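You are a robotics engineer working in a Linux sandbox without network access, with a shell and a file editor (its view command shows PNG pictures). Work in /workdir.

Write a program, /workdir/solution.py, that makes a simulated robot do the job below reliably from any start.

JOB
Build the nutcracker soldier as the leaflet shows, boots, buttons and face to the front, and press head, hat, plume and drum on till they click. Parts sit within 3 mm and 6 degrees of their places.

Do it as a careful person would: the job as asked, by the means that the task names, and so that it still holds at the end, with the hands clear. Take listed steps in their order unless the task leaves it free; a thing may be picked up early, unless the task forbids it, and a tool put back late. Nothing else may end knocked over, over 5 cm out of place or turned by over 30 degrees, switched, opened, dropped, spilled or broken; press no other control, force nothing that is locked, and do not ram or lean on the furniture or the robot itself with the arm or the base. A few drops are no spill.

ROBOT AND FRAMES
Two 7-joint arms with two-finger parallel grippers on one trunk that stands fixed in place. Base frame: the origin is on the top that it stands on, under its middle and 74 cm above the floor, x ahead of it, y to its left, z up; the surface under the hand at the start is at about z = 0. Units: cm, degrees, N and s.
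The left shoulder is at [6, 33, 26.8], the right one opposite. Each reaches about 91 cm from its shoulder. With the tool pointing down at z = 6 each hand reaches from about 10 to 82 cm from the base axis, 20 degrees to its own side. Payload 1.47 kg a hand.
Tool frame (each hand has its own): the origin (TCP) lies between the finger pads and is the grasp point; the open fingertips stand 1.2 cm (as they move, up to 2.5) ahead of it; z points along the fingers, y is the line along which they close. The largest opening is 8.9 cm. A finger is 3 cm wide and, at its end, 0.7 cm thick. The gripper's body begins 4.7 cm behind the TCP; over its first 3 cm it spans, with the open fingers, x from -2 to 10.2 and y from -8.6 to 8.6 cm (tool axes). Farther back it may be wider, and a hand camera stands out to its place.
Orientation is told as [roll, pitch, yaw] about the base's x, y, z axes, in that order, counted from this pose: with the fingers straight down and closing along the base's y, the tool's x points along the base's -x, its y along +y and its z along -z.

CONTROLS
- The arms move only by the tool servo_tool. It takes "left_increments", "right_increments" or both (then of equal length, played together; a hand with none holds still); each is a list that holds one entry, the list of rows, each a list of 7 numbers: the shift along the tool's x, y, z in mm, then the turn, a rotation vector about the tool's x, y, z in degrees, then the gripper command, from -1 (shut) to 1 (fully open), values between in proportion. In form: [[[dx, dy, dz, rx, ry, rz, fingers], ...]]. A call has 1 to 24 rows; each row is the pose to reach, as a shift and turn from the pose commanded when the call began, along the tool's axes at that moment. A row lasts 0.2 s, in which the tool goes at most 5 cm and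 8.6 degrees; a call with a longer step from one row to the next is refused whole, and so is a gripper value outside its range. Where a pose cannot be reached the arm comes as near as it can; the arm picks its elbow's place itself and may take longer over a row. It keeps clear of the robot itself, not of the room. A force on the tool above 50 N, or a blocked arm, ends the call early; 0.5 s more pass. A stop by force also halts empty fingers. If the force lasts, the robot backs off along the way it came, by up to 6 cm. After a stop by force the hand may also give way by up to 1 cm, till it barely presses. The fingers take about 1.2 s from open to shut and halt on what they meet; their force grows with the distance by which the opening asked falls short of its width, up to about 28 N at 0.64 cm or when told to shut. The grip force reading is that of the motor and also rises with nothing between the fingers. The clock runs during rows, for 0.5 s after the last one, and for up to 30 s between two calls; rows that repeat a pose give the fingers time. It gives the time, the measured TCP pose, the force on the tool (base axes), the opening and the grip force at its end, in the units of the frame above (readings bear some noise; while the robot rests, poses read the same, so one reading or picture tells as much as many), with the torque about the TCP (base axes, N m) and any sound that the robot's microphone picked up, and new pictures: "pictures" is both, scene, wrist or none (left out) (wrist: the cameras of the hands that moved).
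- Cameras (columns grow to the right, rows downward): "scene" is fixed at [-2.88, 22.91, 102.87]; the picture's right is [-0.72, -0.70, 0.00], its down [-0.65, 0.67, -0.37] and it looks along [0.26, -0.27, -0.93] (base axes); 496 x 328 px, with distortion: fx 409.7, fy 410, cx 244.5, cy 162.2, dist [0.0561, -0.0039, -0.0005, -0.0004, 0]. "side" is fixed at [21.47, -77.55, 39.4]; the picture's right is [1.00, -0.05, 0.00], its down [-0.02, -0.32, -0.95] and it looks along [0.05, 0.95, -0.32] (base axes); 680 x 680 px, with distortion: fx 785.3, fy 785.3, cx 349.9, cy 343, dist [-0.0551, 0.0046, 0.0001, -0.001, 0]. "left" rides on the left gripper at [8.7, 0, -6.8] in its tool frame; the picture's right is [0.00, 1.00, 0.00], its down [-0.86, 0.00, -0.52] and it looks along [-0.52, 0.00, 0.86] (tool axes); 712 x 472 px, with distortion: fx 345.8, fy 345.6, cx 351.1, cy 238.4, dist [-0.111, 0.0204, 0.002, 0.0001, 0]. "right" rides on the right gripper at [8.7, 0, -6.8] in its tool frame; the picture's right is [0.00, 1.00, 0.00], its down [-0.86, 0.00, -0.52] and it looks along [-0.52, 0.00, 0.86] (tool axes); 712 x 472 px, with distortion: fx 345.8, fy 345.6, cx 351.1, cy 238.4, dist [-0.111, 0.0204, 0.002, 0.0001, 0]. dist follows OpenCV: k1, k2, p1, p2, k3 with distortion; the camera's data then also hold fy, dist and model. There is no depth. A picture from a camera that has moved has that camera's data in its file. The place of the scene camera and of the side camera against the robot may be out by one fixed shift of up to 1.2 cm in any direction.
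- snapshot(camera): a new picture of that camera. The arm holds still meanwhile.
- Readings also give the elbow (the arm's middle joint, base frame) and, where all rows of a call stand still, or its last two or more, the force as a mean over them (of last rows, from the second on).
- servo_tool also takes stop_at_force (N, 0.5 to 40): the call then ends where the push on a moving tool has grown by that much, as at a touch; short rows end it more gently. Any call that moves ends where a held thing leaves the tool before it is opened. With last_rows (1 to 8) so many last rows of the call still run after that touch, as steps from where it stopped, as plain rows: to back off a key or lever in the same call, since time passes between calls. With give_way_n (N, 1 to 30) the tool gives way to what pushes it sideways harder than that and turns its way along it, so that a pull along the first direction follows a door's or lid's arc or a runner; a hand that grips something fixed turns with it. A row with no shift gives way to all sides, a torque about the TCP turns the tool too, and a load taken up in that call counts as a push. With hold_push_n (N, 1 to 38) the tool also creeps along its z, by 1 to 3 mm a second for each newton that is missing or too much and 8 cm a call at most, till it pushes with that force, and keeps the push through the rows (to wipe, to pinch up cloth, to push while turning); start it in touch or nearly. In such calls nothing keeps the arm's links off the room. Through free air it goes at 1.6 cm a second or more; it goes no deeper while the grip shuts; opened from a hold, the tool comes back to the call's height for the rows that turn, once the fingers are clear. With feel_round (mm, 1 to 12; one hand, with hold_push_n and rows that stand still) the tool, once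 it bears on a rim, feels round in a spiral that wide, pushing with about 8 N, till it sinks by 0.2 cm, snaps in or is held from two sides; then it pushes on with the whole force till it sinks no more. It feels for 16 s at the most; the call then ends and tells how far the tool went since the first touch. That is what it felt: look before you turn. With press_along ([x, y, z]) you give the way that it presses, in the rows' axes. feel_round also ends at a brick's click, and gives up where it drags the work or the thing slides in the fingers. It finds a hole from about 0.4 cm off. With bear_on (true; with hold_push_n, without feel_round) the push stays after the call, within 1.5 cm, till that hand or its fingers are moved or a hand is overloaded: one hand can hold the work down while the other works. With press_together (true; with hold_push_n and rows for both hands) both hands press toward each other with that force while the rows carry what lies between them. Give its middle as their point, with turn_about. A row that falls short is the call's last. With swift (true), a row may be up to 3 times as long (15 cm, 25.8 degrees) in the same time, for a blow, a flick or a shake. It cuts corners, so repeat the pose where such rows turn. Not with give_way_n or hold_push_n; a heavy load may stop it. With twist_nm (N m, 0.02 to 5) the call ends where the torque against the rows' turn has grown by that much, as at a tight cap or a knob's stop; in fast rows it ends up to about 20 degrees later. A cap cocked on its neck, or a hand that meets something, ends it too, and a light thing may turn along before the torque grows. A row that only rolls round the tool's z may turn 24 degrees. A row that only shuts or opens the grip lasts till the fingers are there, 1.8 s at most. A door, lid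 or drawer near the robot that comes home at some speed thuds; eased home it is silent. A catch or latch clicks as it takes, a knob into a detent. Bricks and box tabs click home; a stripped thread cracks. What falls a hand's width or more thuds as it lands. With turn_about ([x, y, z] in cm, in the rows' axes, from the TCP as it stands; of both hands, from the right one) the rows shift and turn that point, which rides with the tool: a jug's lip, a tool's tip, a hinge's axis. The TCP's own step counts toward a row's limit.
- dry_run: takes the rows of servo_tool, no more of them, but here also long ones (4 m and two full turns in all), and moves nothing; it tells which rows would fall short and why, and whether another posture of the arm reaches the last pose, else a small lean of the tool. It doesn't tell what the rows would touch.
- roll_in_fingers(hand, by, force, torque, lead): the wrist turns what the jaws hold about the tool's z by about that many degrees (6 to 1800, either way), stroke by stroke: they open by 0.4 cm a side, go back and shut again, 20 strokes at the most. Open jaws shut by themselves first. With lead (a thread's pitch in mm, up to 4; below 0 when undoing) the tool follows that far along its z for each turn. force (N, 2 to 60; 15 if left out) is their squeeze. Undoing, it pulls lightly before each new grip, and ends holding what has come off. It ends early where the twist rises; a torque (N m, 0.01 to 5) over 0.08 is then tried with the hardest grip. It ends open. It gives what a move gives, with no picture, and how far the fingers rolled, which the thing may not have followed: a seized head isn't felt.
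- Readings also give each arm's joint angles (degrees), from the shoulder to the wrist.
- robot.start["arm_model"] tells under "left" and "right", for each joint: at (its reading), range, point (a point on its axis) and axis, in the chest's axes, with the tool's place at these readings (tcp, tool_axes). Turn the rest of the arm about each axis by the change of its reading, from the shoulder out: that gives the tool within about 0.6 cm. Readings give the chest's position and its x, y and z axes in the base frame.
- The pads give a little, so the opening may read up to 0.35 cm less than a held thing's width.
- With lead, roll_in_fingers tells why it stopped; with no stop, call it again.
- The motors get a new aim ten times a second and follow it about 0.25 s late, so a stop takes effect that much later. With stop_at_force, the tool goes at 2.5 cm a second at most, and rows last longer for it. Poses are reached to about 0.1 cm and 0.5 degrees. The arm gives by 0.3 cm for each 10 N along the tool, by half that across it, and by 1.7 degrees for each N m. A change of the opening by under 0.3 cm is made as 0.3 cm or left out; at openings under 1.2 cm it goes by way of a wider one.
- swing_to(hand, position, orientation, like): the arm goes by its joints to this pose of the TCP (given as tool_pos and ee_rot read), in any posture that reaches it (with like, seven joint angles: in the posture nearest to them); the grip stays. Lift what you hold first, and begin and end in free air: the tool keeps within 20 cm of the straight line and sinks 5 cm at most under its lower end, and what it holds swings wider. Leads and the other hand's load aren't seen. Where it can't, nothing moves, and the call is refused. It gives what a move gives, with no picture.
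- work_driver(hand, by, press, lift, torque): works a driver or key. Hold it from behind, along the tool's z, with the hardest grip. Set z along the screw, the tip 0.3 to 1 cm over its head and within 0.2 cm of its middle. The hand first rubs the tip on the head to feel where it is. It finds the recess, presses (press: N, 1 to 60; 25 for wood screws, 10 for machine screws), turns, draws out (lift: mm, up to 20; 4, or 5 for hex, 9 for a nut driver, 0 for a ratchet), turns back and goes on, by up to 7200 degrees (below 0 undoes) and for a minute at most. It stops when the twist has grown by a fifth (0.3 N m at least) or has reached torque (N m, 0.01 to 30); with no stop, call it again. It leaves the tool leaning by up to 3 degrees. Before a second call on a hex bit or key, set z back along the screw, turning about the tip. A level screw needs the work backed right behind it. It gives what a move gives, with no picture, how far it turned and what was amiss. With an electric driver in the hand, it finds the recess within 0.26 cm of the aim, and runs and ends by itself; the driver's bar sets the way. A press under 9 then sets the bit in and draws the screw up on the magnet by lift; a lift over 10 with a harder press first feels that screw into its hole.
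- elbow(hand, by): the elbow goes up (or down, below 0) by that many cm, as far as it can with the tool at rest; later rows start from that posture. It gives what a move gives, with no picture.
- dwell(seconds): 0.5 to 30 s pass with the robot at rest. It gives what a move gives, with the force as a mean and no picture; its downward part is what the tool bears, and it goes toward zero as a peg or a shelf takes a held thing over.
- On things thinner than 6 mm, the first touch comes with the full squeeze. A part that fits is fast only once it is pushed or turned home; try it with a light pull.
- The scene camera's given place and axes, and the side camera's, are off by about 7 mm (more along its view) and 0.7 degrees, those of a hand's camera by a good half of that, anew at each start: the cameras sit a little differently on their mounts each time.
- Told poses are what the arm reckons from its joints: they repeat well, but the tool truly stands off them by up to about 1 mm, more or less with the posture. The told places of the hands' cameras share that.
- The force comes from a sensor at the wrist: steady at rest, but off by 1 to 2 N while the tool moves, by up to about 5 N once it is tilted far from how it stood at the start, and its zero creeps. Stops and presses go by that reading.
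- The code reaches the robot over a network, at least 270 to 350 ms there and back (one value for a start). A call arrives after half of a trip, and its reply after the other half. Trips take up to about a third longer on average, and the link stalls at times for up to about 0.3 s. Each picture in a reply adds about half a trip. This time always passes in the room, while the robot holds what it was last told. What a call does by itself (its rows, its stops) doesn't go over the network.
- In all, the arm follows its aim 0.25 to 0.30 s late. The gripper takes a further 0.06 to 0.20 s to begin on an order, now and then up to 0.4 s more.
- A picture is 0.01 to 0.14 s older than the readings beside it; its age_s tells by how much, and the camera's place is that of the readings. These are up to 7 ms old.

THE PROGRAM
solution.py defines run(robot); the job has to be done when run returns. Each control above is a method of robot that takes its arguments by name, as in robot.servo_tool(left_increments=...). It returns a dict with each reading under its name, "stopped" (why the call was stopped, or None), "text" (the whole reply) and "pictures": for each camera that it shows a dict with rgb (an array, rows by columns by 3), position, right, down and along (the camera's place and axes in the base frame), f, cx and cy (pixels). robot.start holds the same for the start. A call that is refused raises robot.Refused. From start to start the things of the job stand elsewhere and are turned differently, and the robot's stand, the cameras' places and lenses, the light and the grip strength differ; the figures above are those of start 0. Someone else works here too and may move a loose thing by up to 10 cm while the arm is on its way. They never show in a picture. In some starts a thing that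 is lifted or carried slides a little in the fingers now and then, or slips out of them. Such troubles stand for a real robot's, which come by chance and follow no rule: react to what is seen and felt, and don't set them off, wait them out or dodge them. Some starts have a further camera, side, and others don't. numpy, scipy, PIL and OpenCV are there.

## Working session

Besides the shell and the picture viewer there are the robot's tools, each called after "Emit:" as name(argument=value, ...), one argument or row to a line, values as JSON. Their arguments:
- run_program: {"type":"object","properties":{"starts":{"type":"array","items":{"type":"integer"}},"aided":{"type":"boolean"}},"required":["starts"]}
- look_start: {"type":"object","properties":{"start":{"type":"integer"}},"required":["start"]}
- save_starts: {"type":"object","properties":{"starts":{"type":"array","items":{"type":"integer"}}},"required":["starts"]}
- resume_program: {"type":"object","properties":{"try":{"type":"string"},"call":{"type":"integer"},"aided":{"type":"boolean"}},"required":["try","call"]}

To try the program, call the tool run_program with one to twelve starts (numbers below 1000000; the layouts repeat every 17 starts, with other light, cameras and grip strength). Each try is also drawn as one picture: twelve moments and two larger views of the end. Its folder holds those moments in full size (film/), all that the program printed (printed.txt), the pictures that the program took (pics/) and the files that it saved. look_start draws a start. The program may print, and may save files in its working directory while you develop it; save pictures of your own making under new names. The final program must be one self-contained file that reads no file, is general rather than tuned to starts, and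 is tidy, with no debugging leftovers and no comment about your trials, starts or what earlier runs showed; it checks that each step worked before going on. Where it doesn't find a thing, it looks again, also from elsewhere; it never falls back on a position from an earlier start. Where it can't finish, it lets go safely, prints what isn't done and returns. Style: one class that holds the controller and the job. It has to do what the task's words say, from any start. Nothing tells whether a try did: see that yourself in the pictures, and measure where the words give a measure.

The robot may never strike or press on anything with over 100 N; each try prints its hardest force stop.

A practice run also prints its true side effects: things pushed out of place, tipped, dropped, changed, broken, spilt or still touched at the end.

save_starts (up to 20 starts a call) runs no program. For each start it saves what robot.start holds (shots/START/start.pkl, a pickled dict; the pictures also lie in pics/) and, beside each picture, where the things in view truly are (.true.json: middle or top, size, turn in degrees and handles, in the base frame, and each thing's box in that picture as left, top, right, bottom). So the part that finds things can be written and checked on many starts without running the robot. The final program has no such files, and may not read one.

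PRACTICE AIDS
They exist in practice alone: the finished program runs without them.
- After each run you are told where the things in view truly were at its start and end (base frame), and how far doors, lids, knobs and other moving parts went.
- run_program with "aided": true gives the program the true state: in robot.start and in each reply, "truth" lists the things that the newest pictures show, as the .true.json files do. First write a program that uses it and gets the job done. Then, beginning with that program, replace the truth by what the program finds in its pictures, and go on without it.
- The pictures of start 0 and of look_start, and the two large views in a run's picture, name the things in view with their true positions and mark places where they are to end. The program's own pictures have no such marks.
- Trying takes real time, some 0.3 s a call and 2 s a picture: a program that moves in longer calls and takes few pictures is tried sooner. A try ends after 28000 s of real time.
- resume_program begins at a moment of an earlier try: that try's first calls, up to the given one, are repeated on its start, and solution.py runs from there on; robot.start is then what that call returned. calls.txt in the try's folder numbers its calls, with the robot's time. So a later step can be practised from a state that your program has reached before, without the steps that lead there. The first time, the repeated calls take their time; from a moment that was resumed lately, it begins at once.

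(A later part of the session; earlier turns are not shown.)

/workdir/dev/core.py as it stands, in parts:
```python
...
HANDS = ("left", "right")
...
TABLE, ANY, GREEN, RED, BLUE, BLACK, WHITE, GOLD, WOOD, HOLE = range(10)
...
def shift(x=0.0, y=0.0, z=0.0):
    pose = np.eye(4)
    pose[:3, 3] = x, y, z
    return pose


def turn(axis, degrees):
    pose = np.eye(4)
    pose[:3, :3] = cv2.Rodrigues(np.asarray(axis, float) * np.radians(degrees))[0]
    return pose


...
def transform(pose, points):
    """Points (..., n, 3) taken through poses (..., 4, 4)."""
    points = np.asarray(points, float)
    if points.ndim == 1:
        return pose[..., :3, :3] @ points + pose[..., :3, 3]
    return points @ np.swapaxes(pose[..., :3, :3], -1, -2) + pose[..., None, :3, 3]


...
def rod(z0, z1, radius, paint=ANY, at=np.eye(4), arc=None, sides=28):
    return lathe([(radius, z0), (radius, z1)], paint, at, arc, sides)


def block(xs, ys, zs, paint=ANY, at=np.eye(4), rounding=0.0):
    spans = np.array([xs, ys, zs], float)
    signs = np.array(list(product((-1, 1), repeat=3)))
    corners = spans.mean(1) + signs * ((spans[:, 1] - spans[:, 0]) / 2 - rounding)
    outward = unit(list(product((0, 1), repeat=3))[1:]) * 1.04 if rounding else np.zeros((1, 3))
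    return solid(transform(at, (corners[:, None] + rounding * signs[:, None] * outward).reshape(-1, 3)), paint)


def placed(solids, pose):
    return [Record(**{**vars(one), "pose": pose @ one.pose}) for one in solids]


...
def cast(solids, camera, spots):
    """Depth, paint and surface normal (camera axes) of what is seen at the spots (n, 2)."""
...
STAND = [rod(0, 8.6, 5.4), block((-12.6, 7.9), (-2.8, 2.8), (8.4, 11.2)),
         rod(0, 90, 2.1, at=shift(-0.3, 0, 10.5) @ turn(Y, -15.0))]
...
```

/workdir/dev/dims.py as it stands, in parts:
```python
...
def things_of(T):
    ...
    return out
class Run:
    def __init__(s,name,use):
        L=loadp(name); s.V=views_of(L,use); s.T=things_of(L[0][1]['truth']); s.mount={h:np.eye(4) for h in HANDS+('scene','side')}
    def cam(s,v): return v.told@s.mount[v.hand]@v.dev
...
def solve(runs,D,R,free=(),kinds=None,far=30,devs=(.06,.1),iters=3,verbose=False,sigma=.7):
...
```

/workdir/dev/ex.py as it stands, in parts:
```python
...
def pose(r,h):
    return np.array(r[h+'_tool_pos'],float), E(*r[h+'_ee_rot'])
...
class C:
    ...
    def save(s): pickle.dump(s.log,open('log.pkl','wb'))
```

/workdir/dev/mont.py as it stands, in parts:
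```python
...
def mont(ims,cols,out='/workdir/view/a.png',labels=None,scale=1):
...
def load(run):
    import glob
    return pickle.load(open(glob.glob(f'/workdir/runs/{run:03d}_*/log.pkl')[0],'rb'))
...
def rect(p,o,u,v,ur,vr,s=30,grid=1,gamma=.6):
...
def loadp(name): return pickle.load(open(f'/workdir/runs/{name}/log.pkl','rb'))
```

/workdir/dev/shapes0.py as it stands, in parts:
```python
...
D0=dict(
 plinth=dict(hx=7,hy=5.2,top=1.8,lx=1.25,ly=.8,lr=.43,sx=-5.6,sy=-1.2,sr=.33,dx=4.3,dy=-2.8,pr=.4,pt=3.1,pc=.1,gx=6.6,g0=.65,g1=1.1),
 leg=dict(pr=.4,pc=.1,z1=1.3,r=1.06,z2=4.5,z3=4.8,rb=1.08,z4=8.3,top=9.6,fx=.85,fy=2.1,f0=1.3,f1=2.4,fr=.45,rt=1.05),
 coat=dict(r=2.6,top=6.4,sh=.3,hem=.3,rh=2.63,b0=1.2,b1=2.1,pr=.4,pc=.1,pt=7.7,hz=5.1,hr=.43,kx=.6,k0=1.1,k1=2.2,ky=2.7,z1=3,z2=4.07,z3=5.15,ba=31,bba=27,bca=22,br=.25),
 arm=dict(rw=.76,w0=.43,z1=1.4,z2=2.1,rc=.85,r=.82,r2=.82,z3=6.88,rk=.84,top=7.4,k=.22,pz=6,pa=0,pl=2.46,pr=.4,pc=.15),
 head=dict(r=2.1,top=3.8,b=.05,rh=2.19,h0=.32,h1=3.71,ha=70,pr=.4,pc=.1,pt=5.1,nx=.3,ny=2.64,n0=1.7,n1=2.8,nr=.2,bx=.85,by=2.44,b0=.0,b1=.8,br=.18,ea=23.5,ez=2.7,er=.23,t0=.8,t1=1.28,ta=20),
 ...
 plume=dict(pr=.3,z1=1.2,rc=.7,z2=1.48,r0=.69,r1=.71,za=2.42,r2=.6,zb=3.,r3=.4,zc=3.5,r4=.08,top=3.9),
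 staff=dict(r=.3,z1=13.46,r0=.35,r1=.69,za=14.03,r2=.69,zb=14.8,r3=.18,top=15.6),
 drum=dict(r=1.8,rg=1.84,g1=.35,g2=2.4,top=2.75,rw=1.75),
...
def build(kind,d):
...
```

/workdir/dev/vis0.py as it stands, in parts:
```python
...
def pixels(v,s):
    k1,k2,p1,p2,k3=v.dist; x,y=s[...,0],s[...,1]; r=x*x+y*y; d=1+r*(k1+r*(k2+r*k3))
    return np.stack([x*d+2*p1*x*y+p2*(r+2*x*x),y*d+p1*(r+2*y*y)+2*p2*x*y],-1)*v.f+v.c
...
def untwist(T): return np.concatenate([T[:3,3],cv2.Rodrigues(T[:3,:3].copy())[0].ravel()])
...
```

View /workdir/view/a.png

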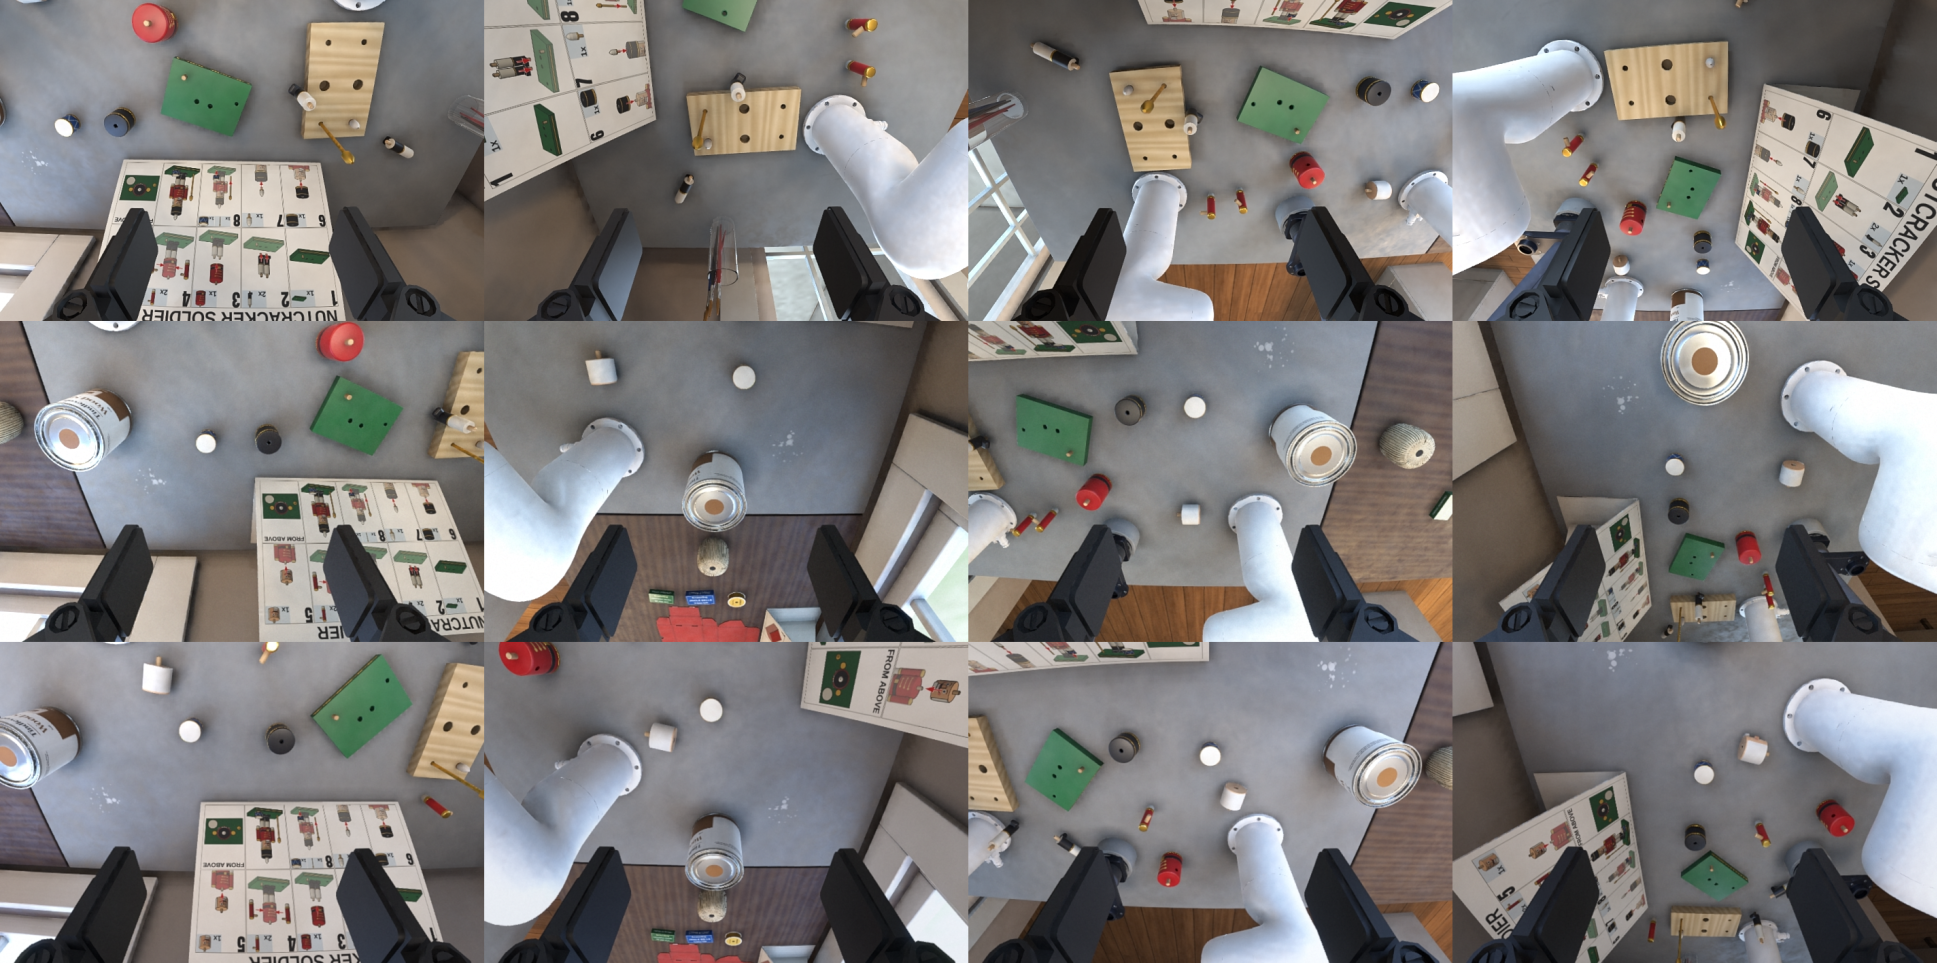

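```bash
cd /workdir/dev; python - <<'E'
s=open('shapes0.py').read()
s=s.replace("fx=.85,fy=2.1,f0=1.3,f1=2.4,fr=.45","fx=.9,fy=2.05,f0=1.35,f1=2.33,fr=.38").replace("staff=dict(r=.3,z1=13.46,r0=.35,r1=.69,za=14.03,","staff=dict(r=.3,z1=13.4,r0=.66,r1=.7,za=14.03,")
open('shapes0.py','w').write(s)
s=open('dims.py').read()
s=s.replace("s.T=things_of(L[0][1]['truth'])","s.all=all_truth(L); s.T=things_of(s.all)")
s=s.replace("class Run:","""def all_truth(L):
    out=[]
    for _,r in L:
        for t in r.get('truth',[]):
            if not any(o['name']==t['name'] and np.linalg.norm(np.array(o['centre'])-t['centre'])<.5 for o in out): out.append(t)
    return out
class Run:""")
open('dims.py','w').write(s)
E
cat > t8.py <<'E'
from dims import *
import glob
D=copy.deepcopy(D0); S={k:build(k,D[k]) for k in D}; out=[]; rng=np.random.default_rng(0)
def samples(r):
    scene=[s for t in r.T if not getattr(t,'off',0) for s in placed(S[t.kind],t.pose)]+STAND
    for t in r.T:
        if getattr(t,'off',0): scene+=placed([block((-3,3),(-6,6),(-3,3))],shift(*t.t['centre'])@turn(Z,t.t['yaw']))
    for t in r.all:
        P=shift(t['centre'][0],t['centre'][1])@turn(Z,t['yaw'])
        if 'leaflet' in t['name']: scene+=placed([block((-21,21),(0,.4),(0,30.5),10,at=shift(0,-9.65,0)@turn(X,-30))],P)
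        if 'tin' in t['name']: scene+=placed([rod(0,11.8,5.4,11)],P)
        if 'glass' in t['name']: scene+=placed([rod(0,20,3.2,12)],P)
    for v in r.V:
        if v.hand not in HANDS or v.tag=='start': continue
        g=np.stack(np.meshgrid(np.arange(-1,1,.008),np.arange(-.68,.45,.008)),-1); d,p,_=cast(scene+v.robot,r.cam(v),g.reshape(-1,2))
        W=transform(r.cam(v),np.column_stack([g.reshape(-1,2)*d[:,None],d])); p[(p==TABLE)&((W[:,0]<10)|(W[:,0]>50)|(W[:,1]<-30)|(W[:,1]>50))]=ANY; p[d>55]=ANY
        p=p.reshape(g.shape[:2]); uv=pixels(v,g).astype('f4'); c=cv2.remap(cv2.blur(v.rgb,(2,2)),uv[...,0]+.5,uv[...,1]+.5,cv2.INTER_LINEAR).astype('f4')
        if (p==TABLE).sum()<300: continue
        ok=(ndimage.minimum_filter(p,footprint=[[0,1,0],[1,1,1],[0,1,0]])==ndimage.maximum_filter(p,footprint=[[0,1,0],[1,1,1],[0,1,0]]))
        lg=np.log(c+10); F=np.stack([lg.mean(-1),lg[...,0]-lg[...,1],lg[...,2]-lg[...,1]],-1); ref=np.median(F[p==TABLE],0); F-=ref
        for k in np.unique(p):
            f=F[ok&(p==k)]; f=f[rng.permutation(len(f))[:150]]; out.append(np.column_stack([f,np.full(len(f),k)]))
for n in sorted(glob.glob('/workdir/runs/006_*')):
    r=Run(n.split('/')[-1],'tool')
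    for t in r.T: t.off=t.t['tilt']>5
    for R in (9,6,4,3): solve([r],D,R,far=55,devs=(.01,.02) if R>4 else (.025,.035))
    print(n[-8:],[np.round(untwist(r.mount[h])*[1,1,1,57,57,57],2) for h in HANDS]); samples(r)
    pickle.dump((r.mount,r.all),open(n+'/mount.pkl','wb'))
for r in pickle.load(open('fit3.pkl','rb'))[0]:
    r.all=all_truth(loadp('005_start16' if r.T[0].t['yaw']==157 else '005_start2')); samples(r)
np.save('cols.npy',np.vstack(out))
E
python t8.py | grep -v "^R [964]"; cat > t9.py <<'E'
import numpy as np,cv2
from mont import mont
C=np.load('cols.npy'); N='TABLE ANY GREEN RED BLUE BLACK WHITE GOLD WOOD HOLE leaflet tin glass'.split(); ims=[];lab=[]
for k in (0,2,3,4,5,6,7,8,10,11):
    f=C[C[:,3]==k]; print(N[k],len(f),np.round(np.percentile(f[:,:3],[5,25,50,75,95],axis=0).T,2).tolist())
    a=np.histogram2d(f[:,2],f[:,1],150,[(-1.2,.9),(-.9,1.5)])[0]; b=np.histogram2d(f[:,0],f[:,1]-f[:,2],150,[(-1.8,1.2),(-1.2,1.8)])[0]
    for h in(a,b): ims.append(cv2.applyColorMap((255*np.log1p(h)/np.log1p(h.max())).astype('u1'),cv2.COLORMAP_JET)[...,::-1]); lab.append(N[k])
E
python t9.py
```

```text
R 3 n 6111 mad 0.25 in 0.87
6_start0 [array([-0.03,  0.04, -0.47, -0.14,  0.14,  0.46]), array([ 0.04,  0.07,  0.33, -0.12, -0.32, -0.04])]
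R 3 n 6351 mad 0.24 in 0.85
6_start1 [array([ 0.24, -0.11, -0.18, -0.19,  0.14, -0.06]), array([-0.07, -0.03,  0.42, -0.23,  0.17, -0.02])]
R 3 n 5972 mad 0.18 in 0.94
_start10 [array([-0.26, -0.05, -0.09, -0.08,  0.24,  0.44]), array([ 0.11,  0.07, -0.21, -0.14, -0.21,  0.07])]
R 3 n 5742 mad 0.36 in 0.81
_start11 [array([ 0.22,  0.1 , -0.14,  0.19, -0.14,  0.14]), array([ 0.15, -0.2 ,  0.19,  0.12,  0.12,  0.11])]
R 3 n 6604 mad 0.22 in 0.87
_start12 [array([ 0.14, -0.46,  0.21, -0.11, -0.19, -0.38]), array([ 0.02,  0.24,  0.36,  0.12, -0.27,  0.38])]
R 3 n 5488 mad 0.30 in 0.82
_start13 [array([ 0.08,  0.24, -0.31,  0.13, -0.48,  0.05]), array([ 0.11, -0.07, -0.08,  0.53, -0.26, -0.27])]
R 3 n 5769 mad 0.31 in 0.83
_start14 [array([ 0.04,  0.1 , -0.59,  0.25,  0.24,  0.1 ]), array([ 0.09, -0.01,  0.46,  0.  ,  0.03, -0.3 ])]
R 3 n 5387 mad 0.19 in 0.90
6_start3 [array([ 0.28, -0.12, -0.09, -0.2 ,  0.01, -0.16]), array([-0.17, -0.02,  0.52, -0.05,  0.09,  0.16])]
R 3 n 7398 mad 0.25 in 0.90
6_start5 [array([-0.33, -0.  ,  0.17, -0.31, -0.12,  0.46]), array([ 0.19,  0.11, -0.09, -0.27,  0.13, -0.12])]
R 3 n 5160 mad 0.24 in 0.85
6_start6 [array([ 0.25,  0.13, -0.37,  0.16,  0.08,  0.2 ]), array([-0.19,  0.09,  0.5 , -0.  ,  0.3 , -0.34])]
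R 3 n 5882 mad 0.36 in 0.79
6_start8 [array([ 0.16,  0.21,  0.03, -0.5 , -0.13, -0.06]), array([ 0.05,  0.12, -0.79, -0.1 ,  0.02,  0.38])]
R 3 n 6652 mad 0.29 in 0.84
6_start9 [array([-0.06, -0.04, -0.5 , -0.07,  0.53,  0.21]), array([-0.16,  0.07, -0.1 ,  0.01, -0.24,  0.1 ])]
TABLE 29700 [[-0.35, -0.1, 0.0, 0.08, 0.2], [-0.04, -0.01, 0.0, 0.01, 0.03], [-0.04, -0.01, 0.0, 0.02, 0.05]]
GREEN 22522 [[-0.84, -0.55, -0.39, -0.21, 0.13], [-0.65, -0.56, -0.48, -0.39, -0.18], [-0.42, -0.36, -0.31, -0.25, -0.12]]
RED 19628 [[-1.0, -0.84, -0.67, -0.39, -0.01], [0.55, 0.89, 1.04, 1.13, 1.28], [-0.07, -0.0, 0.04, 0.07, 0.12]]
BLUE 3566 [[-0.96, -0.81, -0.68, -0.48, -0.19], [-0.39, -0.29, -0.21, -0.13, -0.04], [0.06, 0.2, 0.34, 0.42, 0.5]]
BLACK 20186 [[-1.38, -1.21, -0.97, -0.59, -0.06], [-0.11, -0.03, 0.01, 0.03, 0.07], [-0.07, -0.0, 0.03, 0.07, 0.16]]
WHITE 15146 [[-0.31, 0.05, 0.35, 0.53, 0.64], [-0.05, -0.02, 0.01, 0.03, 0.07], [-0.09, -0.05, -0.03, -0.0, 0.04]]
GOLD 10977 [[-0.98, -0.67, -0.47, -0.23, 0.29], [0.06, 0.18, 0.22, 0.26, 0.33], [-0.92, -0.81, -0.73, -0.62, -0.25]]
WOOD 22607 [[-0.55, -0.15, 0.16, 0.29, 0.49], [0.07, 0.11, 0.13, 0.15, 0.2], [-0.3, -0.26, -0.23, -0.2, -0.15]]
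leaflet 21481 [[-0.85, 0.02, 0.29, 0.38, 0.57], [-0.2, 0.02, 0.04, 0.05, 0.14], [-0.3, -0.09, -0.07, -0.05, -0.03]]
tin 10228 [[-0.9, -0.3, 0.12, 0.31, 0.53], [-0.09, -0.03, 0.0, 0.07, 0.28], [-0.25, -0.07, -0.01, 0.03, 0.09]]
```

```bash
cd /workdir/dev; cat > t9.py <<'E'
from dims import *
from mont import rect
runs,D=pickle.load(open('fit3.pkl','rb'))
r=Run('006_start5','tool'); r.mount=pickle.load(open('/workdir/runs/006_start5/mount.pkl','rb'))[0]
def plane(r,t,o,u,w,ur,vr,k,s=30):
    v=r.V[k]; c=r.cam(v); p=dict(rgb=v.rgb,position=c[:3,3],right=c[:3,0],down=c[:3,1],along=c[:3,2],f=v.f[0],fy=v.f[1],cx=v.c[0],cy=v.c[1],dist=v.dist)
    return rect(p,transform(t.pose,o),t.pose[:3,:3]@u,t.pose[:3,:3]@w,ur,vr,s=s,gamma=.8)
a,b=runs
ims=[plane(b,[t for t in b.T if t.kind=='rack'][0],(0,0,2.4),X,Y,(-7,7),(-11,11),k) for k in (19,21)]+[plane(a,[t for t in a.T if t.kind=='rack'][0],(0,0,2.4),X,Y,(-7,7),(-11,11),k) for k in (10,27)]
mont(ims,4)
# skin colour
for r in runs:
  for t in r.T:
    if t.kind in('head','coat'):
      for v in r.V:
        if t.t['name'] in v.tag and id(t) in v.E:
          S=placed(build(t.kind,D[t.kind]),t.pose); g=np.stack(np.meshgrid(np.arange(-.5,.5,.006),np.arange(-.5,.2,.006)),-1).reshape(-1,2); d,p,_=cast(S,r.cam(v),g)
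          uv=pixels(v,g).round().astype(int); lg=np.log(v.rgb[uv[:,1],uv[:,0]]+10.); F=np.stack([lg.mean(-1),lg[...,0]-lg[...,1],lg[...,2]-lg[...,1]],-1); F-=np.median(F[p==TABLE],0)
          if (p==WOOD).any(): print(t.kind,np.round(np.percentile(F[p==WOOD],[20,50,80],axis=0).T,2).tolist())
E
python t9.py
```

```text
(no output)
```

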